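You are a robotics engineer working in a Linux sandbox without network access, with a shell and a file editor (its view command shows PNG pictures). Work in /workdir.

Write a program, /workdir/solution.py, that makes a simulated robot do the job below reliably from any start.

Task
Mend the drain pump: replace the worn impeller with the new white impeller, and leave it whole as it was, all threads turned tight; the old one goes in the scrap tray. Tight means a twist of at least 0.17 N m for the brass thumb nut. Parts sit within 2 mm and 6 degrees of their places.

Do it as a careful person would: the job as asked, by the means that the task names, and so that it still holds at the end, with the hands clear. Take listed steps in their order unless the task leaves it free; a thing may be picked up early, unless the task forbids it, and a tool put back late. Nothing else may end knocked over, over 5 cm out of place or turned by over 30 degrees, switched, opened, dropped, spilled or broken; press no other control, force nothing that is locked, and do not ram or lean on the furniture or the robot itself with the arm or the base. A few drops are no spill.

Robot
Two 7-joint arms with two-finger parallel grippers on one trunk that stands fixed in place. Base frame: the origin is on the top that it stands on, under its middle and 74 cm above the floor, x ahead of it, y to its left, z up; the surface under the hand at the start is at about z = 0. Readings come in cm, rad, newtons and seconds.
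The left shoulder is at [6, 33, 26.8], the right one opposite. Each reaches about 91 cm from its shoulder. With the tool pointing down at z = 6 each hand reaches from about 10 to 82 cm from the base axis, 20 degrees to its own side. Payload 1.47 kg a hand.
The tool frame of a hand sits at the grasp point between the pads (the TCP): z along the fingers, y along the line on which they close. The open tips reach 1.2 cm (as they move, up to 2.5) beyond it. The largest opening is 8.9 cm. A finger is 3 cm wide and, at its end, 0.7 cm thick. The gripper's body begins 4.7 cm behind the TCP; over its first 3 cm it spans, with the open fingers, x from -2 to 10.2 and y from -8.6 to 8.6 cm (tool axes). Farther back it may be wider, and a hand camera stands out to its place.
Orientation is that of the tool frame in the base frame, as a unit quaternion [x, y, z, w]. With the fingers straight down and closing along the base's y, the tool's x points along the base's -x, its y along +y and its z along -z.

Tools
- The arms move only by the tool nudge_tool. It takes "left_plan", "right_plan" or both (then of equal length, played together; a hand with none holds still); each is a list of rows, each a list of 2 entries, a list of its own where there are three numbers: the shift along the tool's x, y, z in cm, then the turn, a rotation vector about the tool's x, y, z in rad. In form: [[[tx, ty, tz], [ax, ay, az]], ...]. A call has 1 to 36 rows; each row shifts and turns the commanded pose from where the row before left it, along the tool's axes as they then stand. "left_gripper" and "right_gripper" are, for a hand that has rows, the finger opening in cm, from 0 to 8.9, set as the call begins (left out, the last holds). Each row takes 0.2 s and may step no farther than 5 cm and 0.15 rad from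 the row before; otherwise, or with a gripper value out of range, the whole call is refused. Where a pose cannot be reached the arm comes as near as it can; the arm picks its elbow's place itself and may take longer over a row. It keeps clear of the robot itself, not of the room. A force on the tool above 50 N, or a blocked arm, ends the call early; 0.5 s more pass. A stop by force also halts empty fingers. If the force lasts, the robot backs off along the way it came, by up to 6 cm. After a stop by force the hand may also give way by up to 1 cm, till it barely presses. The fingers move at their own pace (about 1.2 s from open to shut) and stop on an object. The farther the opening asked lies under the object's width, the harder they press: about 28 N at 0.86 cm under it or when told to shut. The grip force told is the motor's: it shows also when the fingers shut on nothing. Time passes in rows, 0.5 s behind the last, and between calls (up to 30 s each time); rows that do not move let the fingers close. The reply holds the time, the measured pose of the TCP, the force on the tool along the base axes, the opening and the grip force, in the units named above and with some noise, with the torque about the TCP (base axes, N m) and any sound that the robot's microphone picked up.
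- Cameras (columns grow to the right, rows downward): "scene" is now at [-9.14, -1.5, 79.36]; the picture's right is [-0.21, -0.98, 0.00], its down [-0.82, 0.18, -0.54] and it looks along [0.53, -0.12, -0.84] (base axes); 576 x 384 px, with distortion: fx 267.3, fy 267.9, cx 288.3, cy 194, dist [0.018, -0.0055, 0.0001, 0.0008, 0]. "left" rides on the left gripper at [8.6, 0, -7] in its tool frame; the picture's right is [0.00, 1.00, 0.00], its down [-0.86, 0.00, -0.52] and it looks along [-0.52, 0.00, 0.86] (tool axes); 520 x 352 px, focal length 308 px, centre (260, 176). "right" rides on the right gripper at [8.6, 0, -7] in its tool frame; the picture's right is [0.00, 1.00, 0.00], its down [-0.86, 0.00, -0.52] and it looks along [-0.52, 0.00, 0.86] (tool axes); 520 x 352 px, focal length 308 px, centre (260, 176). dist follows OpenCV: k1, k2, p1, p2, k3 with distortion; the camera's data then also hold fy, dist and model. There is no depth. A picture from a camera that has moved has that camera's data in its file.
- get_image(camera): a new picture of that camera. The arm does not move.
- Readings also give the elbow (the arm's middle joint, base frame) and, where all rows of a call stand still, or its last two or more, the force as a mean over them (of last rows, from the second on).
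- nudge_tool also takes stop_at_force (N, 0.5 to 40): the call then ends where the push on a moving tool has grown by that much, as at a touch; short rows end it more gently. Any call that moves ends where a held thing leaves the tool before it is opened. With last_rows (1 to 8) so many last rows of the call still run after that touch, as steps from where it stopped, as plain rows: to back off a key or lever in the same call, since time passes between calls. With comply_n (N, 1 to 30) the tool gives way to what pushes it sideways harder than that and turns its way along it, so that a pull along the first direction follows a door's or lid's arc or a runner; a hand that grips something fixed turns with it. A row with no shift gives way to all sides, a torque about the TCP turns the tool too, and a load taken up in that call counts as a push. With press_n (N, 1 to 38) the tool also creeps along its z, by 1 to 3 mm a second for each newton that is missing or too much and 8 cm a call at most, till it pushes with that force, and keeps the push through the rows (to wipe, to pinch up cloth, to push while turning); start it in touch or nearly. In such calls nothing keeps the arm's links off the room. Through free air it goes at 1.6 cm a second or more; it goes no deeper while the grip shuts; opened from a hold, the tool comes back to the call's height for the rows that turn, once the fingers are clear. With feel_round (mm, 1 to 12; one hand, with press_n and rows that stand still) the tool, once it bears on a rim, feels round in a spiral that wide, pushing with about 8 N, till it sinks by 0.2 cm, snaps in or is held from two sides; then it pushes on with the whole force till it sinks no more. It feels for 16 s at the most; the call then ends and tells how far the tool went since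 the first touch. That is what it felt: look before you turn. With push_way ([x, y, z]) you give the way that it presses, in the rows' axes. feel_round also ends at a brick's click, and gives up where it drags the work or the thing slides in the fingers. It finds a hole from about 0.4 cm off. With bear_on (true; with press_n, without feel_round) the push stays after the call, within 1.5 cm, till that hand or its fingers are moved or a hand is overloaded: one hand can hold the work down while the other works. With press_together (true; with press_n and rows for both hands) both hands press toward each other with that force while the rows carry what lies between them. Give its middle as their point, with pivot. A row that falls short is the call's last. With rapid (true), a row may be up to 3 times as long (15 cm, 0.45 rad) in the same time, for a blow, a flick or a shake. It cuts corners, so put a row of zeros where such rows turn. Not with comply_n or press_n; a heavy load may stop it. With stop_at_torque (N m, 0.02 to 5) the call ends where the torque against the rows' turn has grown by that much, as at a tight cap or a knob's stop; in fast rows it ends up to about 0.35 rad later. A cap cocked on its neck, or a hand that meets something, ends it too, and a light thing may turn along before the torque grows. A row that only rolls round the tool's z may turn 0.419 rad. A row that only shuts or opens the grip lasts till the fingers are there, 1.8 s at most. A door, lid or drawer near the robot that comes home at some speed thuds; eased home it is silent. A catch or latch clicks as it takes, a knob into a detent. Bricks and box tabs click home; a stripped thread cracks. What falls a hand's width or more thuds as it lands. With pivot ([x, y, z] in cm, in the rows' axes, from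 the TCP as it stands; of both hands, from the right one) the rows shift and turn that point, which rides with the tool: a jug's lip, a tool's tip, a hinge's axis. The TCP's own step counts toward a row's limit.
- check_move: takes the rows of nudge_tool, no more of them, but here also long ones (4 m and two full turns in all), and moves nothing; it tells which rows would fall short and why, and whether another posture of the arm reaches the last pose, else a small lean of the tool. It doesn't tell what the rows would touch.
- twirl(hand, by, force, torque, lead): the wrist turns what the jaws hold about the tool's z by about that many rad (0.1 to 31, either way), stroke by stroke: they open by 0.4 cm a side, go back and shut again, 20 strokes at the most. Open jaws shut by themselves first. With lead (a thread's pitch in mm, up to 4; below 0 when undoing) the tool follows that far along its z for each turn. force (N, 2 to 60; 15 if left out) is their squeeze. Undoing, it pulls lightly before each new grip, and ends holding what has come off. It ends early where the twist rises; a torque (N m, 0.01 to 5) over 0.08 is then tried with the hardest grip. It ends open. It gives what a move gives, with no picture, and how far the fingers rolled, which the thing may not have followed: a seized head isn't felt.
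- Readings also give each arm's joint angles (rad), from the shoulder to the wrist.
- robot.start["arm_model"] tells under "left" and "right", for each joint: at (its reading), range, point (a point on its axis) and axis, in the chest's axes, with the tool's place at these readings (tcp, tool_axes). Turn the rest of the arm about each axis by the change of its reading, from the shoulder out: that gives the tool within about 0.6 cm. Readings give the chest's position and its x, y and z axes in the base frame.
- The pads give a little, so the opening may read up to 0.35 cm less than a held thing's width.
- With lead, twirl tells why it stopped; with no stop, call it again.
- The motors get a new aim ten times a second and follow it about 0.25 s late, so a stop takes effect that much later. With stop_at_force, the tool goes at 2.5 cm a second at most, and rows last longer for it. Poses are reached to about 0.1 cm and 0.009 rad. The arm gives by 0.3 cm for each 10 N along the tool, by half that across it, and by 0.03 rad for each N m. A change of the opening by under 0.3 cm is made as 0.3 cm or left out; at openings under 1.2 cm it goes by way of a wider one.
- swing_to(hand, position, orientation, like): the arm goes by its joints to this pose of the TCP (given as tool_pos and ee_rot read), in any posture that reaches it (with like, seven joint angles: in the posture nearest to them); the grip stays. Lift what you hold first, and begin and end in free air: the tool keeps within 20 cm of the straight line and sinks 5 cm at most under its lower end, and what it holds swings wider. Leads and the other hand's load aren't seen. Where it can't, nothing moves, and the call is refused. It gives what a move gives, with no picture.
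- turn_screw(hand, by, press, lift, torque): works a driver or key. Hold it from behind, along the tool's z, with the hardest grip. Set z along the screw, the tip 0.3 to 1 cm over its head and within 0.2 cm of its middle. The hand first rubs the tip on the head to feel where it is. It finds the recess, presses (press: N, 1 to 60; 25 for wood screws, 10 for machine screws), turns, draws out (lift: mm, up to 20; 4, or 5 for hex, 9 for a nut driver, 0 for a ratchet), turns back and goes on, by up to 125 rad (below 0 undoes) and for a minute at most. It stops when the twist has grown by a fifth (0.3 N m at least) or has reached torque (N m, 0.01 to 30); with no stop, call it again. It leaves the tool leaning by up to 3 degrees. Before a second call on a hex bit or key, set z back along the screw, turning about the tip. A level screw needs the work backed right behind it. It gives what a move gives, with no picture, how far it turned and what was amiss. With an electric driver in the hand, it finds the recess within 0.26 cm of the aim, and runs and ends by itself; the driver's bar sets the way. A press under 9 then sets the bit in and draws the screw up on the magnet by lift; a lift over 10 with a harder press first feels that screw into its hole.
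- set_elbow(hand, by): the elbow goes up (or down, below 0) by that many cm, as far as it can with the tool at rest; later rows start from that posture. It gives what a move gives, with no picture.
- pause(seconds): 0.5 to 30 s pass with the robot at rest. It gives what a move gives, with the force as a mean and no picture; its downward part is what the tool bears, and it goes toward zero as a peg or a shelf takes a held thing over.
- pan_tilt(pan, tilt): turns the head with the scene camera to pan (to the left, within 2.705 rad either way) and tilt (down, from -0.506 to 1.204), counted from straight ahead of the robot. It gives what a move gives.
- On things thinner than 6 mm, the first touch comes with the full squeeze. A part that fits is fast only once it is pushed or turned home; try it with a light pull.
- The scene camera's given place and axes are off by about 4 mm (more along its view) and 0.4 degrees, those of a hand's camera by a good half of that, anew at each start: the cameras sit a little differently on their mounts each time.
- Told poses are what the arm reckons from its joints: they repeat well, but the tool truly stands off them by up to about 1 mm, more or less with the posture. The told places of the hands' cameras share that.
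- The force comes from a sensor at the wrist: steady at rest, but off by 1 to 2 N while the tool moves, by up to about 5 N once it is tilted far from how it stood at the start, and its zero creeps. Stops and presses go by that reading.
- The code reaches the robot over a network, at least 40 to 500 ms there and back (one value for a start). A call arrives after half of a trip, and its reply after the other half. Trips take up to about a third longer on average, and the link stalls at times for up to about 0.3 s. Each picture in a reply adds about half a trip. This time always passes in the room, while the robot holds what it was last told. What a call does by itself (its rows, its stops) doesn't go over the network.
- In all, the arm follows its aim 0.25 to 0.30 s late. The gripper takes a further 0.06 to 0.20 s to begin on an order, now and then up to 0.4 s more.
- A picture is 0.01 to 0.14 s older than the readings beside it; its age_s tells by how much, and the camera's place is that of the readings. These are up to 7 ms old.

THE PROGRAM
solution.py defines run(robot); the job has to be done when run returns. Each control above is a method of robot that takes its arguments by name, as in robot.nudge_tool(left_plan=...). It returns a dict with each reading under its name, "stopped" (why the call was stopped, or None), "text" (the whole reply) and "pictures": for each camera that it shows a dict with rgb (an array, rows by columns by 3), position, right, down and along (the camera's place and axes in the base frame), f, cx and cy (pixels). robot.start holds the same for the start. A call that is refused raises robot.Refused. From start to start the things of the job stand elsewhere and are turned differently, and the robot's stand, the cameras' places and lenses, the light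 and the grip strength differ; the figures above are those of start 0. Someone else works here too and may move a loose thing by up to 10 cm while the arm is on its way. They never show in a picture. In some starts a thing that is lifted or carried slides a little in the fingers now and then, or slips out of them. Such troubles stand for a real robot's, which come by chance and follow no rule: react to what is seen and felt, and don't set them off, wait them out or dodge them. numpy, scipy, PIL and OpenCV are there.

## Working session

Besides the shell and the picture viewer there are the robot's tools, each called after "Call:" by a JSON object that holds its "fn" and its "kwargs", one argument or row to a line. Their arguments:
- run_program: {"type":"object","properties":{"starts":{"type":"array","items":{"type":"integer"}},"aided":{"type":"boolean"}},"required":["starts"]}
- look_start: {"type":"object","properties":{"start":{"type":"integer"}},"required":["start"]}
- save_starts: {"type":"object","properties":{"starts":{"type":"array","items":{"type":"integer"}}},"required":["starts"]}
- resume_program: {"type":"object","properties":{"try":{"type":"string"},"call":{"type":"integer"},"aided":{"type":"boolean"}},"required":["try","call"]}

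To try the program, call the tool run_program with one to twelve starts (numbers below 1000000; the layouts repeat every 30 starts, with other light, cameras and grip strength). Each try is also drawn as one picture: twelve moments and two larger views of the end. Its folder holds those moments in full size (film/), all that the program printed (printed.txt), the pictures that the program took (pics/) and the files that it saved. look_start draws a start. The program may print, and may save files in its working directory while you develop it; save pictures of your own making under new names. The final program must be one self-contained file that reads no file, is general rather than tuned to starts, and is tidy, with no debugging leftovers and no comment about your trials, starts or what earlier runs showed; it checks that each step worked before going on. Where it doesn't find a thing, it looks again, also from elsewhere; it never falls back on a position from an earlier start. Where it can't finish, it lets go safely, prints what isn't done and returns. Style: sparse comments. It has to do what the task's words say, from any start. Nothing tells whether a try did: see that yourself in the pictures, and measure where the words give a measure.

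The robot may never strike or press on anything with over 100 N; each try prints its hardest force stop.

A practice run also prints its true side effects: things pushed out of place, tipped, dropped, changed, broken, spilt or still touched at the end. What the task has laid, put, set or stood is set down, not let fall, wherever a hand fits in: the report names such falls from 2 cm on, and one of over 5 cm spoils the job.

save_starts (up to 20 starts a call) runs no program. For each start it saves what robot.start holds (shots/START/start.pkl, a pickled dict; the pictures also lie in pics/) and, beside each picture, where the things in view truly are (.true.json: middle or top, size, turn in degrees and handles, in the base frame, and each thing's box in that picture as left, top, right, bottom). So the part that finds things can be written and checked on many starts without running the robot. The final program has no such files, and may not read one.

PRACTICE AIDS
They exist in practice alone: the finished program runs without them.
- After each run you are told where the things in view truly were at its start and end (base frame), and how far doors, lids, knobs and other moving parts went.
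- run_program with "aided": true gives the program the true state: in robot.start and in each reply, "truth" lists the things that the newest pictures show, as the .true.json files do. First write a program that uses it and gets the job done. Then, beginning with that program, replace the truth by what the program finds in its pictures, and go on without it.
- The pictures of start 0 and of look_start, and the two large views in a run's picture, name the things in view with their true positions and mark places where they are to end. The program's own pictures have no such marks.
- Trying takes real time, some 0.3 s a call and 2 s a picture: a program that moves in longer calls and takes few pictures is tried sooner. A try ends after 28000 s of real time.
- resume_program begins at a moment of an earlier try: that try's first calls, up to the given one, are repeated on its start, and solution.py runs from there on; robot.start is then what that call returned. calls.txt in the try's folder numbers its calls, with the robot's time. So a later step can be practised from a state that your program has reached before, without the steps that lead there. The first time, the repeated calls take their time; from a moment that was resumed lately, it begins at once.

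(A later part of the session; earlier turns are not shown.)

```bash
cd /workdir && ls && wc -l src/*.py && cat src/a_geometry.py
```

```text
__pycache__
build.sh
dev
pics
runs
shots
solution.py
src
start0
v
  238 src/a_geometry.py
  199 src/b_vision.py
  177 src/c_hand.py
  513 src/d_job.py
   77 src/z_debug.py
 1204 total
"""Replace the drain pump's worn impeller. Lengths are in cm, angles in rad, poses are 4 x 4 matrices."""
import cv2
import numpy as np
from numpy.linalg import inv, norm
from scipy.spatial.transform import Rotation

X, Y, Z = np.eye(3)
DOWN = np.diag([-1.0, 1.0, -1.0])
TURN = 2 * np.pi


class Mishap(Exception):
    """A step went wrong and may be tried again."""


class Stuck(Exception):
    """The job cannot go on."""


# Poses

def rot(vector):
    return cv2.Rodrigues(np.asarray(vector, float))[0]


def rotvec(R):
    return Rotation.from_matrix(R).as_rotvec()


def wrap(angle, period=TURN):
    return (angle + period / 2) % period - period / 2


def pose(p=(0, 0, 0), R=np.eye(3)):
    T = np.eye(4)
    T[:3, :3], T[:3, 3] = R, p
    return T


def upright(p, yaw=0.0):
    return pose(p, rot(Z * yaw))


def tool(p, yaw, lean=(0, 0, 0)):
    return pose(p, rot(Z * yaw) @ DOWN @ rot(lean))


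def yaw_and_lean(T):
    q = Rotation.from_matrix(T[:3, :3] @ DOWN).as_quat()
    yaw = 2 * np.arctan2(q[2], q[3])
    return yaw, rotvec(DOWN @ rot(-Z * yaw) @ T[:3, :3])


def nudged(T, shift, turn=(0, 0, 0)):
    return pose(T[:3, 3] + shift, rot(turn) @ T[:3, :3])


def raised(T, dz):
    return nudged(T, Z * dz)


def difference(A, B):
    return B[:3, 3] - A[:3, 3], rotvec(B[:3, :3] @ A[:3, :3].T)


def distance(A, B):
    return norm(B[:3, 3] - A[:3, 3])


def tilt(T):
    return np.arccos(np.clip(T[2, 2], -1, 1))


def move(T, P):
    return np.asarray(P) @ T[:3, :3].T + T[:3, 3]


def between(A, B, step):
    shift, turn = difference(A, B)
    n = int(max(norm(shift) / step, norm(turn) / min(0.14, step / 8))) + 1
    return [nudged(A, shift * i / n, turn * i / n) for i in range(1, n + 1)]


# Shapes

SKIN = 0.01


def line(a, b, gap):
    length = norm(b - a)
    n = max(0, int(length / gap - 0.3))
    return a + (np.arange(n)[:, None] + 1) / (n + 1) * (b - a), np.tile((b - a) / length, (n, 1))


class Rod:
    """A solid cylinder from a to b; ends names the rims that show as edges."""

    def __init__(self, a, b, r, ends=(0, 1)):
        self.a, self.r, self.ends = np.array(a, float), r, ends
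        self.h = norm(b - self.a)
        self.w = (b - self.a) / self.h
        self.u = np.cross(Y, self.w)
        self.v = np.cross(self.w, self.u)
        self.axes = np.c_[self.u, self.v, self.w]
        self.corners = np.vstack([self.rim(h, 24)[0] for h in (0, self.h)])

    def rim(self, h, n):
        t = (np.arange(n)[:, None] + 0.5) * TURN / n
        return (self.a + h * self.w + self.r * (np.cos(t) * self.u + np.sin(t) * self.v),
                np.cos(t) * self.v - np.sin(t) * self.u)

    def edges(self, eye, gap):
        out = [self.rim(end * self.h, max(10, int(TURN * self.r / gap))) for end in self.ends]
        du, dv, _ = (eye - self.a) @ self.axes
        if np.hypot(du, dv) > 1.05 * self.r:
            for side in (-1, 1):
                t = np.arctan2(dv, du) + side * np.arccos(self.r / np.hypot(du, dv))
                p = self.a + self.r * (np.cos(t) * self.u + np.sin(t) * self.v)
                out.append(line(p, p + self.h * self.w, gap))
        return out

    def holds(self, P):
        q = (P - self.a) @ self.axes
        return (np.hypot(q[:, 0], q[:, 1]) < self.r + SKIN) & (abs(q[:, 2] - self.h / 2) < self.h / 2 + SKIN)

    def span(self, P, D):
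        p, d = (P - self.a) @ self.axes, D @ self.axes
        a = (d[:, :2] ** 2).sum(1) + 1e-12
        b = (p[:, :2] * d[:, :2]).sum(1)
        root = np.sqrt(np.maximum(b * b - a * ((p[:, :2] ** 2).sum(1) - (self.r - SKIN) ** 2), 0))
        t = (np.array([[SKIN], [self.h - SKIN]]) - p[:, 2]) / (d[:, 2] + 1e-12)
        return np.maximum((-b - root) / a, t.min(0)), np.minimum((-b + root) / a, t.max(0))


class Box:
    """A solid box between two corners."""

    def __init__(self, a, b):
        self.lo, self.hi = np.minimum(a, b), np.maximum(a, b)
        self.corners = np.array([np.where([i & 1, i & 2, i & 4], self.hi, self.lo) for i in range(8)], float)

    def edges(self, eye, gap):
        return [line(self.corners[i], self.corners[i | b], gap) for i in range(8) for b in (1, 2, 4) if not i & b]

    def holds(self, P):
        return ((P > self.lo - SKIN) & (P < self.hi + SKIN)).all(1)

    def span(self, P, D):
        t = (np.array([self.lo + SKIN, self.hi - SKIN])[:, None] - P) / (D + 1e-12)
        return t.min(0).max(1), t.max(0).min(1)

    def surface(self):
        P = np.stack(np.meshgrid(*[np.linspace(a, b, int((b - a) / 1.5) + 2) for a, b in zip(self.lo, self.hi)]), -1)
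        return P[(np.isclose(P, self.lo) | np.isclose(P, self.hi)).any(-1)]


def post(r, z0, z1, y=0.0, ends=(0, 1)):
    return Rod((0, y, z0), (0, y, z1), r, ends)


def slab(x, y, z0, z1):
    return Box((-x / 2, -y / 2, z0), (x / 2, y / 2, z1))


def ring(r, z, y=0.0):
    return post(r, z, z + 1, y).rim(0, max(12, int(r * 32)))


class Shape:
    """Solids with their origin at the foot, and further circles that show on them."""

    def __init__(self, solids, rings=(), gap=0.25):
        self.solids, self.rings, self.gap = solids, list(rings), gap
        self.corners = np.vstack([s.corners for s in solids])
        self.cuts = np.cumsum([len(s.corners) for s in solids])[:-1]
        self.height = self.corners[:, 2].max()

    def hides(self, P, eye):
        out = np.zeros(len(P), bool)
        for solid in self.solids:
            t0, t1 = solid.span(P, eye - P)
            out |= np.minimum(t1, 1) > np.maximum(t0, 0) + 1e-5
        return out

    def edges(self, eye):
        """Points on the edges that can be seen from the eye, and the edges' directions there."""
        pieces = [(*e, np.full(len(e[0]), k)) for k, s in enumerate(self.solids) for e in s.edges(eye, self.gap)]
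        pieces += [(*e, np.full(len(e[0]), -1)) for e in self.rings]
        P, D, owner = (np.concatenate(column) for column in zip(*pieces))
        seen = ~self.hides(P, eye)
        for k, solid in enumerate(self.solids):
            seen &= ~(solid.holds(P) & (owner != k) & (owner >= 0))
        return P[seen], D[seen]


STUDS = (5.4, -5.4)
STUD_TOP, SHAFT_TOP, PLATE_TOP, TRAY_FLOOR = 14.09, 8.5, 6.8, 0.35

NUT = Shape([post(0.68, 0, 0.47, ends=(0,)), post(1.25, 0.47, 1.44, ends=(0,))],
            [ring(0.3, 1.5), ring(1.185, 1.5)], 0.15)
LID = Shape([post(1.73, 0, 0.64, ends=(0,)), post(2.38, 0.64, 1.37), slab(2.19, 12.98, 0.64, 1.37),
             post(1.43, 1.37, 4.4), post(1.55, 3.7, 4.2, ends=())],
            [ring(1.17, 4.4)] + [ring(0.46, 1.37, y) for y in STUDS])
HOUSING = Shape([post(2.9, 0, 2.91), post(2.2, 2.91, 5.17), slab(2.2, 13.0, 0, 0.64),
                 Rod((-2, 0, 1.42), (-5.87, 0, 1.42), 1.06, (1,)), Rod((-5.1, 0, 1.42), (-5.67, 0, 1.42), 1.14, ())]
                + [post(0.69, 0.64, 5.17, y) for y in STUDS],
                [ring(1.9, 5.17)] + [ring(0.38, 5.17, y) for y in STUDS])
IMPELLER = Shape([post(2.1, 0, 0.23), post(0.73, 0.23, 2.22), slab(0.29, 4.18, 0.23, 1.58),
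                  slab(4.18, 0.29, 0.23, 1.58)], gap=0.15)
PLATE = Shape([post(4.18, 6.17, PLATE_TOP), slab(2.88, 13.24, 6.17, PLATE_TOP),
               post(0.19, PLATE_TOP, SHAFT_TOP, ends=(1,))]
              + [post(0.278, PLATE_TOP, STUD_TOP, y, (1,)) for y in STUDS],
              [ring(2.51, PLATE_TOP), ring(2.87, PLATE_TOP)])
MOTOR = Shape([slab(11.0, 12.0, 0, 2.0), slab(3.0, 16.0, 0, 1.0), slab(9.0, 10.0, 2.0, 6.1)])
TRAY = Shape([slab(10.0, 12.0, 0, 2.8), slab(10.7, 12.7, 2.4, 2.8)])
LEAFLET = Shape([slab(19.3 * (1 - k / 12), 42.0, 26.5 * k / 12, 26.5 * (k + 1) / 12) for k in range(12)])
COLUMN = Shape([post(8.0, 0, 45.0)])


def fingertip(opening):
    """How far the tips reach beyond the TCP."""
    return np.sqrt(5.5 ** 2 - (opening / 2 - 0.9) ** 2) - 2.98


def fingers(opening):
    end, w = fingertip(opening), opening / 2
    return Shape([box for s in (-1, 1) for box in (
        Box((-1.6, s * (w - 0.03), end), (1.6, s * (w + 0.85), end - 2.0)),
        Box((-1.6, s * (w - 0.03), end - 1.5), (1.6, s * (w + 1.5), end - 6.0)),
        Box((-1.7, s * (w + 0.2), end - 3.9), (2.1, s * (w + 2.6), end - 7.0)),
        Box((-1.7, s * (w + 0.2), end - 4.9), (2.1, s * (w + 5.0), end - 8.0)))])


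def gripper(opening):
    """Points on the outside of the gripper, with its camera and the wrist."""
    body = [Box((-2, -5, -4.7), (10.2, 5, -12)), Box((-5, -6, -7.7), (5, 6, -22))]
    return np.vstack([box.surface() for box in fingers(opening).solids + body])
```

```bash
cd /workdir && cat src/b_vision.py
```

```text
# Vision

# Log ratios of red and blue to green, and log brightness, all relative to the table's wood.
COLOURS = {
    'wood': lambda r, b, light: (abs(r) < 0.1) & (abs(b) < 0.15) & (light > -0.6),
    'blue': lambda r, b, light: (r < -0.33) & (b > 0.55),
    'red': lambda r, b, light: (r > 0.4) & (b > -0.1),
    'brass': lambda r, b, light: (r < 0.45) & ((b < -0.3) | (b + r < -0.15)),
    'pale': lambda r, b, light: (r < 0.0) & (r > -0.36) & (b > 0.13) & (b < 0.6) & (light > -1.4),
    'brown': lambda r, b, light: (abs(r) < 0.17) & (abs(b) < 0.22) & (light < -0.3),
}


def grown(mask, pixels):
    return cv2.dilate(mask.astype(np.uint8), np.ones((2 * pixels + 1,) * 2, np.uint8)) > 0


def blobs(mask, least=12):
    n, labels, stats, _ = cv2.connectedComponentsWithStats(mask.astype(np.uint8))
    order = np.argsort(-stats[1:, cv2.CC_STAT_AREA])[:25] + 1
    return [labels == k for k in order if stats[k, cv2.CC_STAT_AREA] >= least]


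def middle(mask):
    m = cv2.moments(mask.astype(np.uint8), True)
    return np.array([m['m10'], m['m01']]) / max(m['m00'], 1)


class View:
    """A picture with its camera. screens are the (shape, pose) pairs that ride in front of the lens."""

    def __init__(self, picture):
        rgb = np.asarray(picture['rgb'], np.float32)
        self.size = rgb.shape[:2]
        self.f = np.array([picture['f'], picture.get('fy', picture['f'])])
        self.c = np.array([picture['cx'], picture['cy']]) - 0.5
        self.k = picture.get('dist', (0, 0))[:2]
        self.camera = pose(picture['position'], np.c_[picture['right'], picture['down'], picture['along']])
        self.tool, self.screens = None, []
        self.tone = cv2.GaussianBlur(rgb, (0, 0), 0.7)
        red, green, blue = np.log(self.tone + 6).transpose(2, 0, 1)
        self.chroma = np.stack([red - green, blue - green, green])
        woody = (abs(self.chroma[0] - 0.28) < 0.18) & (abs(self.chroma[1] + 0.53) < 0.25) & (green > 4.2)
        wood = np.median(self.chroma[:, woody], 1) if woody.mean() > 0.03 else np.array([0.26, -0.44, 4.95])
        self.chroma -= wood[:, None, None]

    def mask(self, colour):
        return COLOURS[colour](*self.chroma)

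    def project(self, P):
        q = (P - self.camera[:3, 3]) @ self.camera[:3, :3]
        n = q[..., :2] / np.maximum(q[..., 2:], 0.5)
        r2 = np.minimum((n * n).sum(-1, keepdims=True), 3)
        return self.c + self.f * n * (1 + r2 * (self.k[0] + r2 * self.k[1]))

    def ground(self, uv, z=0.0):
        d = (uv - self.c) / self.f
        d = self.camera[:3, :3] @ np.append(d / (1 + d @ d * (self.k[0] + d @ d * self.k[1])), 1)
        return self.camera[:3, 3] + d * (z - self.camera[2, 3]) / min(d[2], -1e-3)

    def inside(self, uv):
        return ((uv > 3) & (uv < np.array(self.size[::-1]) - 4)).all(-1)

    def silhouette(self, *items):
        mask = np.zeros(self.size, np.uint8)
        for shape, T in items:
            uv = np.clip(self.project(move(T, shape.corners)), -4000, 4000)
            for corners in np.split(np.round(uv * 16).astype(np.int32), shape.cuts):
                cv2.fillConvexPoly(mask, cv2.convexHull(corners), 1, shift=4)
        return mask.view(bool)

    def unhidden(self, others=()):
        return ~grown(self.silhouette(*self.screens, *others), 1)

    def overlap(self, shape, T, blob, free):
        own = self.silhouette((shape, T)) & free
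        return np.count_nonzero(own & blob) / (np.count_nonzero(own | blob) + 1)

    def share(self, colour, shape, T, others=()):
        """How much of the shape's visible area has that colour."""
        own = self.silhouette((shape, T)) & self.unhidden(others)
        return np.count_nonzero(own & self.mask(colour)) / (np.count_nonzero(own) + 1)

    def outline(self, shape, T, others=()):
        """The shape's visible edge points, with their pixels and the normals there."""
        eye = self.camera[:3, 3]
        P, D = shape.edges(move(inv(T), eye))
        W = move(T, P)
        uv = self.project(W)
        along = self.project(move(T, P + 0.01 * D)) - uv
        length = norm(along, axis=1)
        keep = self.inside(uv) & (length > 0.015)
        for other, S in (*self.screens, *others):
            keep &= ~other.hides(move(inv(S), W), move(inv(S), eye))
        return P[keep], uv[keep], (along[keep] / length[keep, None])[:, ::-1] * [1, -1]

    def find_edges(self, uv, normal, reach):
        """How far along each normal the likeliest edge lies, and how strong it is.

        Over a long reach the outline is shifted as a whole."""
        if not len(uv):
            return np.zeros(0), np.zeros(0)
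        s = np.arange(-reach - 1.5, reach + 1.6, 0.5)
        across = (uv[:, None] + s[:, None] * normal[:, None]).astype(np.float32)
        along = (normal[:, None, ::-1] * [1, -1]).astype(np.float32)
        profile = np.mean([cv2.remap(self.tone, across + k * along, None, cv2.INTER_LINEAR,
                                     borderMode=cv2.BORDER_REPLICATE) for k in (-1, 0, 1)], 0)
        slope = norm(profile[:, 2:] - profile[:, :-2], axis=2)
        s, inner = s[2:-2], slope[:, 1:-1]
        row = np.arange(len(uv))
        strength = inner / (profile[:, 2:-2].mean(2) + 30)
        if reach > 5:
            grid = np.mgrid[-reach:reach + 1, -reach:reach + 1].reshape(2, -1).T
            shifts = grid[norm(grid, axis=1) <= reach] @ normal.T
            index = np.round((shifts - s[0]) * 2).astype(int)
            best = (strength / (strength + 0.08))[row, index].sum(1).argmax()
            return shifts[best], strength[row, index[best]]
        strength *= (inner >= slope[:, :-2]) & (inner > slope[:, 2:])
        best = (strength / (strength + 0.08) * np.exp(-(s / reach) ** 2)).argmax(1)
        a, b, c = (slope[row, best + k] for k in range(3))
        return s[best] + np.clip(0.25 * (a - c) / np.minimum(a - 2 * b + c, -1e-6), -0.25, 0.25), strength[row, best]


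def adjust(scene, spread, reaches=(8, 4, 3, 2, 1.5, 1.5)):
    """Fit the numbers x of scene(x), a list of (view, shape, pose, others), to the edges in the pictures.

    Returns x and the share of the outline that lies on an edge."""
    stiffness = np.asarray(spread, float) ** -2
    x = np.zeros(len(spread))
    for reach in reaches:
        marks = []
        for view, shape, T, others in scene(x):
            P, uv, normal = view.outline(shape, T, others)
            shift, strength = view.find_edges(uv, normal, reach)
            marks.append((P, uv + shift[:, None] * normal, normal, strength))

        def misses(at):
            return np.concatenate([((view.project(move(T, P)) - uv) * normal).sum(1)
                                   for (view, _, T, _), (P, uv, normal, _) in zip(scene(at), marks)])

        trust = np.concatenate([mark[3] for mark in marks]) ** 2
        trust /= trust + 0.05 ** 2
        first = misses(x)
        J = np.array([(misses(x + e * 1e-4) - first) * 1e4 for e in np.eye(len(x))]).T
        step = np.zeros(len(x))
        for _ in range(5):
            w = trust / (1 + ((first + J @ step) / (0.3 * reach)) ** 2) ** 2
            step = -np.linalg.solve(J.T @ (w[:, None] * J) + np.diag(stiffness), J.T @ (w * first) + x * stiffness)
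        x = x + step
    return x, (trust * np.exp(-((first + J @ step) / 0.9) ** 2)).sum() / (len(trust) + 5)


def refine(views, shape, T, spread, others=(), axes=np.eye(3)):
    """Fit one shape's pose to the edges; spread is how far it may shift along and turn about the axes."""
    centre = pose(Z * shape.height / 2)

    def placed(x):
        return nudged(T @ centre, axes @ x[:3], axes @ x[3:]) @ inv(centre)

    x, score = adjust(lambda x: [(view, shape, placed(x), others) for view in views], spread)
    return placed(x), score


def climb(merit, T, steps, rounds=4):
    """Improve a pose by steps, each a shift and a turn, that are halved from round to round."""
    best = merit(T)
    for size in 0.5 ** np.arange(rounds):
        for _ in range(12):
            tries = [nudged(T, s * np.array(shift), s * np.array(turn)) for shift, turn in steps for s in (size, -size)]
            merits = [merit(A) for A in tries]
            if max(merits) <= best:
                break
            best, T = max(merits), tries[int(np.argmax(merits))]
    return best, T


def match_blobs(view, shape, mask, free, rests, yaws, least=0.5):
    """Poses, at one of the rests, in which the shape's silhouette fits a blob of the mask; the best first."""
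    found = []
    radius = norm(shape.corners[:, :2], axis=1).max()
    steps = [(X * radius / 8, 0 * Z), (Y * radius / 8, 0 * Z), (0 * Z, Z * 0.12)]
    for blob in blobs(mask & free):
        centre = middle(blob)
        for rest in rests:
            inner = move(rest, Z * shape.height / 2)
            target = view.ground(centre, inner[2])
            tries = []
            for yaw in yaws:
                T = upright(target * [1, 1, 0], yaw) @ pose(inner * [-1, -1, 0]) @ rest
                own = view.silhouette((shape, T)) & free
                if not least < np.count_nonzero(blob) / (np.count_nonzero(own) + 1) * 1.3 < 2.6:
                    continue
                T = nudged(T, target - view.ground(middle(own), inner[2]))
                tries.append((view.overlap(shape, T, blob, free), T))
            for _, T in sorted(tries, key=lambda t: -t[0])[:2]:
                found.append(climb(lambda A: view.overlap(shape, A, blob, free), T, steps))
    return sorted((f for f in found if f[0] > least), key=lambda f: -f[0])
```

```bash
cd /workdir && cat src/c_hand.py
```

```text
# Things and the room

class Thing:
    def __init__(self, name, shape, place=None):
        self.name, self.shape, self.pose, self.seated = name, shape, place, False


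class Part(Thing):
    """A part of the pump. It is gripped across width, with the TCP at reach above its foot.

    seat is its place in the pump's frame; it looks the same again after a turn by period."""

    def __init__(self, name, shape, colour, seat, width, reach, period, seated=True):
        super().__init__(name, shape)
        self.colour, self.seat, self.width, self.reach, self.period = colour, pose(seat), width, reach, period
        self.opening, self.seated = width + 1.2, seated

    def grips(self, T):
        turns = 8 if self.shape is NUT else 4
        return [T @ tool(Z * self.reach, TURN * k / turns) for k in range(turns)]


class Room:
    """A map of heights over the table, widened and raised by margins."""
    CELL, CORNER, SIZE = 0.5, np.array([-30.0, -100.0]), (400, 280)

    def __init__(self, items, around, above):
        self.top = np.zeros(self.SIZE, np.float32)
        solids = [move(T, solid.corners) for shape, T in items for solid in shape.solids]
        for P in sorted(solids, key=lambda P: P[:, 2].max()):
            cv2.fillConvexPoly(self.top, cv2.convexHull(self.cells(P)), float(P[:, 2].max() + above))
        n = 2 * int(round(around / self.CELL)) + 1
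        self.top = cv2.dilate(self.top, cv2.getStructuringElement(cv2.MORPH_ELLIPSE, (n, n)))

    def cells(self, P):
        cells = np.round((P[:, :2] - self.CORNER) / self.CELL)
        return np.clip(cells, 0, np.array(self.SIZE[::-1]) - 1).astype(np.int32)

    def clearance(self, P, floor=0.0):
        column, row = self.cells(P).T
        return (P[:, 2] - np.maximum(self.top[row, column], floor)).min()


# An arm

class Hand:
    """aim is the pose last commanded, pose the one measured; held is the load's pose in the tool frame."""

    def __init__(self, robot, name):
        self.robot, self.name = robot, name
        self.side = 1 if name == 'left' else -1
        self.base = np.array([6.0, 33.0 * self.side])
        self.mount = self.pump = self.load = self.held = None
        self.read(robot.start)
        self.resync()

    def read(self, reply):
        self.pose = pose(reply[self.name + '_tool_pos'], Rotation.from_quat(reply[self.name + '_ee_rot']).as_matrix())
        self.width = reply[self.name + '_gripper_width']
        self.force = np.array(reply[self.name + '_force'])
        self.joints = reply[self.name + '_joint angles']

    def resync(self):
        self.aim, self.samples = self.pose, 0

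    def call(self, control, **arguments):
        reply = getattr(self.robot, control)(**arguments)
        self.read(reply)
        stopped = reply['stopped'] or ''
        if stopped or control != 'nudge_tool' or 'press_n' in arguments:
            self.resync()
        if self.load and ('left the tool' in stopped or self.width < 0.3):
            part, self.load = self.load, None
            part.pose = self.pose @ self.held
            self.resync()
            raise Mishap(f'the {part.name} slipped out of the fingers')
        return stopped

    def rows(self, path):
        steps = [inv(A) @ B for A, B in zip([self.aim, *path], path)]
        return [[step[:3, 3].tolist(), rotvec(step[:3, :3]).tolist()] for step in steps]

    def follow(self, path, opening=None, **options):
        if opening is not None:
            options[self.name + '_gripper'] = float(opening)
        for first in range(0, len(path), 36):
            piece = path[first:first + 36]
            rows, self.aim = self.rows(piece), piece[-1]
            stopped = self.call('nudge_tool', **{self.name + '_plan': rows}, **options)
            if stopped:
                return stopped
        return ''

    def glide(self, path, opening=None):
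        """Follow a path through free air. Its end shows where the commanded pose truly stands."""
        stopped = self.follow(path, opening)
        shift, turn = difference(self.aim, self.pose)
        if stopped or norm(shift) > 2.5 or norm(turn) > 0.2:
            self.resync()
            raise Mishap(f'the {self.name} arm did not get to its goal')
        self.samples = min(self.samples + 1, 5) if norm(shift) < 0.2 else 1
        self.aim = nudged(self.aim, shift / self.samples, turn / self.samples)

    def go(self, T, step=2.0, opening=None):
        self.glide(between(self.aim, T, step), opening)

    def touch(self, T, force, step=0.4):
        """Move towards T and tell whether a push of that force ended the move."""
        return bool(self.follow(between(self.aim, T, step), stop_at_force=force))

    def press(self, force, seconds, **options):
        self.follow([self.aim] * int(seconds / 0.2), press_n=force, **options)

    def grip(self, opening):
        self.follow([self.aim], opening)

    def release(self):
        part, self.load = self.load, None
        part.pose = self.pose @ self.held
        self.grip(part.opening)

    def look(self):
        view = View(self.robot.get_image(camera=self.name)['pictures'][self.name])
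        if self.mount is None:
            self.mount = inv(self.pose) @ view.camera
        view.tool, view.camera = self.pose, self.pose @ self.mount
        view.screens = [(fingers(self.width), self.pose)]
        return view

    def bulk(self, opening=None):
        """Points on the gripper and its load, in the tool frame."""
        points = gripper(max(self.width, opening or 0))
        if self.load:
            edges = self.load.shape.edges(Z * -50)[0][::4]
            points = np.vstack([points, move(self.held, np.vstack([edges, self.load.shape.corners]))])
        return points

    def polar(self, T):
        dx, dy = T[:2, 3] - self.base
        return np.hypot(dx, dy), np.arctan2(dy, dx)

    def roll(self, T):
        """The wrist's roll at that pose, counted from one end of its range."""
        return self.side * (yaw_and_lean(T)[0] - self.polar(T)[1]) % TURN

    def strain(self, T):
        """0 for a pose that the arm takes with ease, 1 at the limits of its reach or wrist."""
        radius, roll = self.polar(T)[0], self.roll(T)
        return max(0, (30 - radius) / 10, (radius - 60) / 15, (0.9 - roll) / 0.6, (roll - 4.8) / 0.8)

    def route(self, T, room, floor, opening=None):
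        """Up, round the arm's base and down to T, clear of the room and within the wrist's range."""
        yaw, lean = yaw_and_lean(self.aim)
        wound = self.side * (self.joints[6] + np.pi - self.joints[0] - self.joints[2])
        a = np.r_[self.polar(self.aim), self.aim[2, 3], wound + wrap(yaw - wound), lean]
        b = np.r_[self.polar(T), T[2, 3], self.polar(T)[1] + self.side * self.roll(T), yaw_and_lean(T)[1]]
        length = np.hypot(b[0] - a[0], max(a[0], b[0]) * (b[1] - a[1]))
        turn = abs(b[3] - a[3]) + norm(b[4:] - a[4:])
        n = int(max(np.hypot(length, b[2] - a[2]) / 3.0, turn / 0.13)) + 1

        def across():
            return [tool([*self.base + s[0] * np.array([np.cos(s[1]), np.sin(s[1])]), s[2]], s[3], s[4:])
                    for s in np.linspace(a, b, n + 1)]

        if length > 1.5 or turn > 0.3:
            bulk = self.bulk(opening)
            height = max(A[2, 3] - room.clearance(move(A, bulk), floor) for A in across())
            a[2], b[2] = max(a[2], height), max(b[2], height)
        path = across()
        return between(self.aim, path[0], 3.0)[:-1] + path + between(path[-1], T, 3.0)

    def can_follow(self, path):
        coarse = [path[i] for i in np.unique(np.linspace(0, len(path) - 1, 30).astype(int))]
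        reply = self.robot.check_move(**{self.name + '_plan': self.rows(coarse)})
        return reply['text'].startswith('every row is in reach')
```

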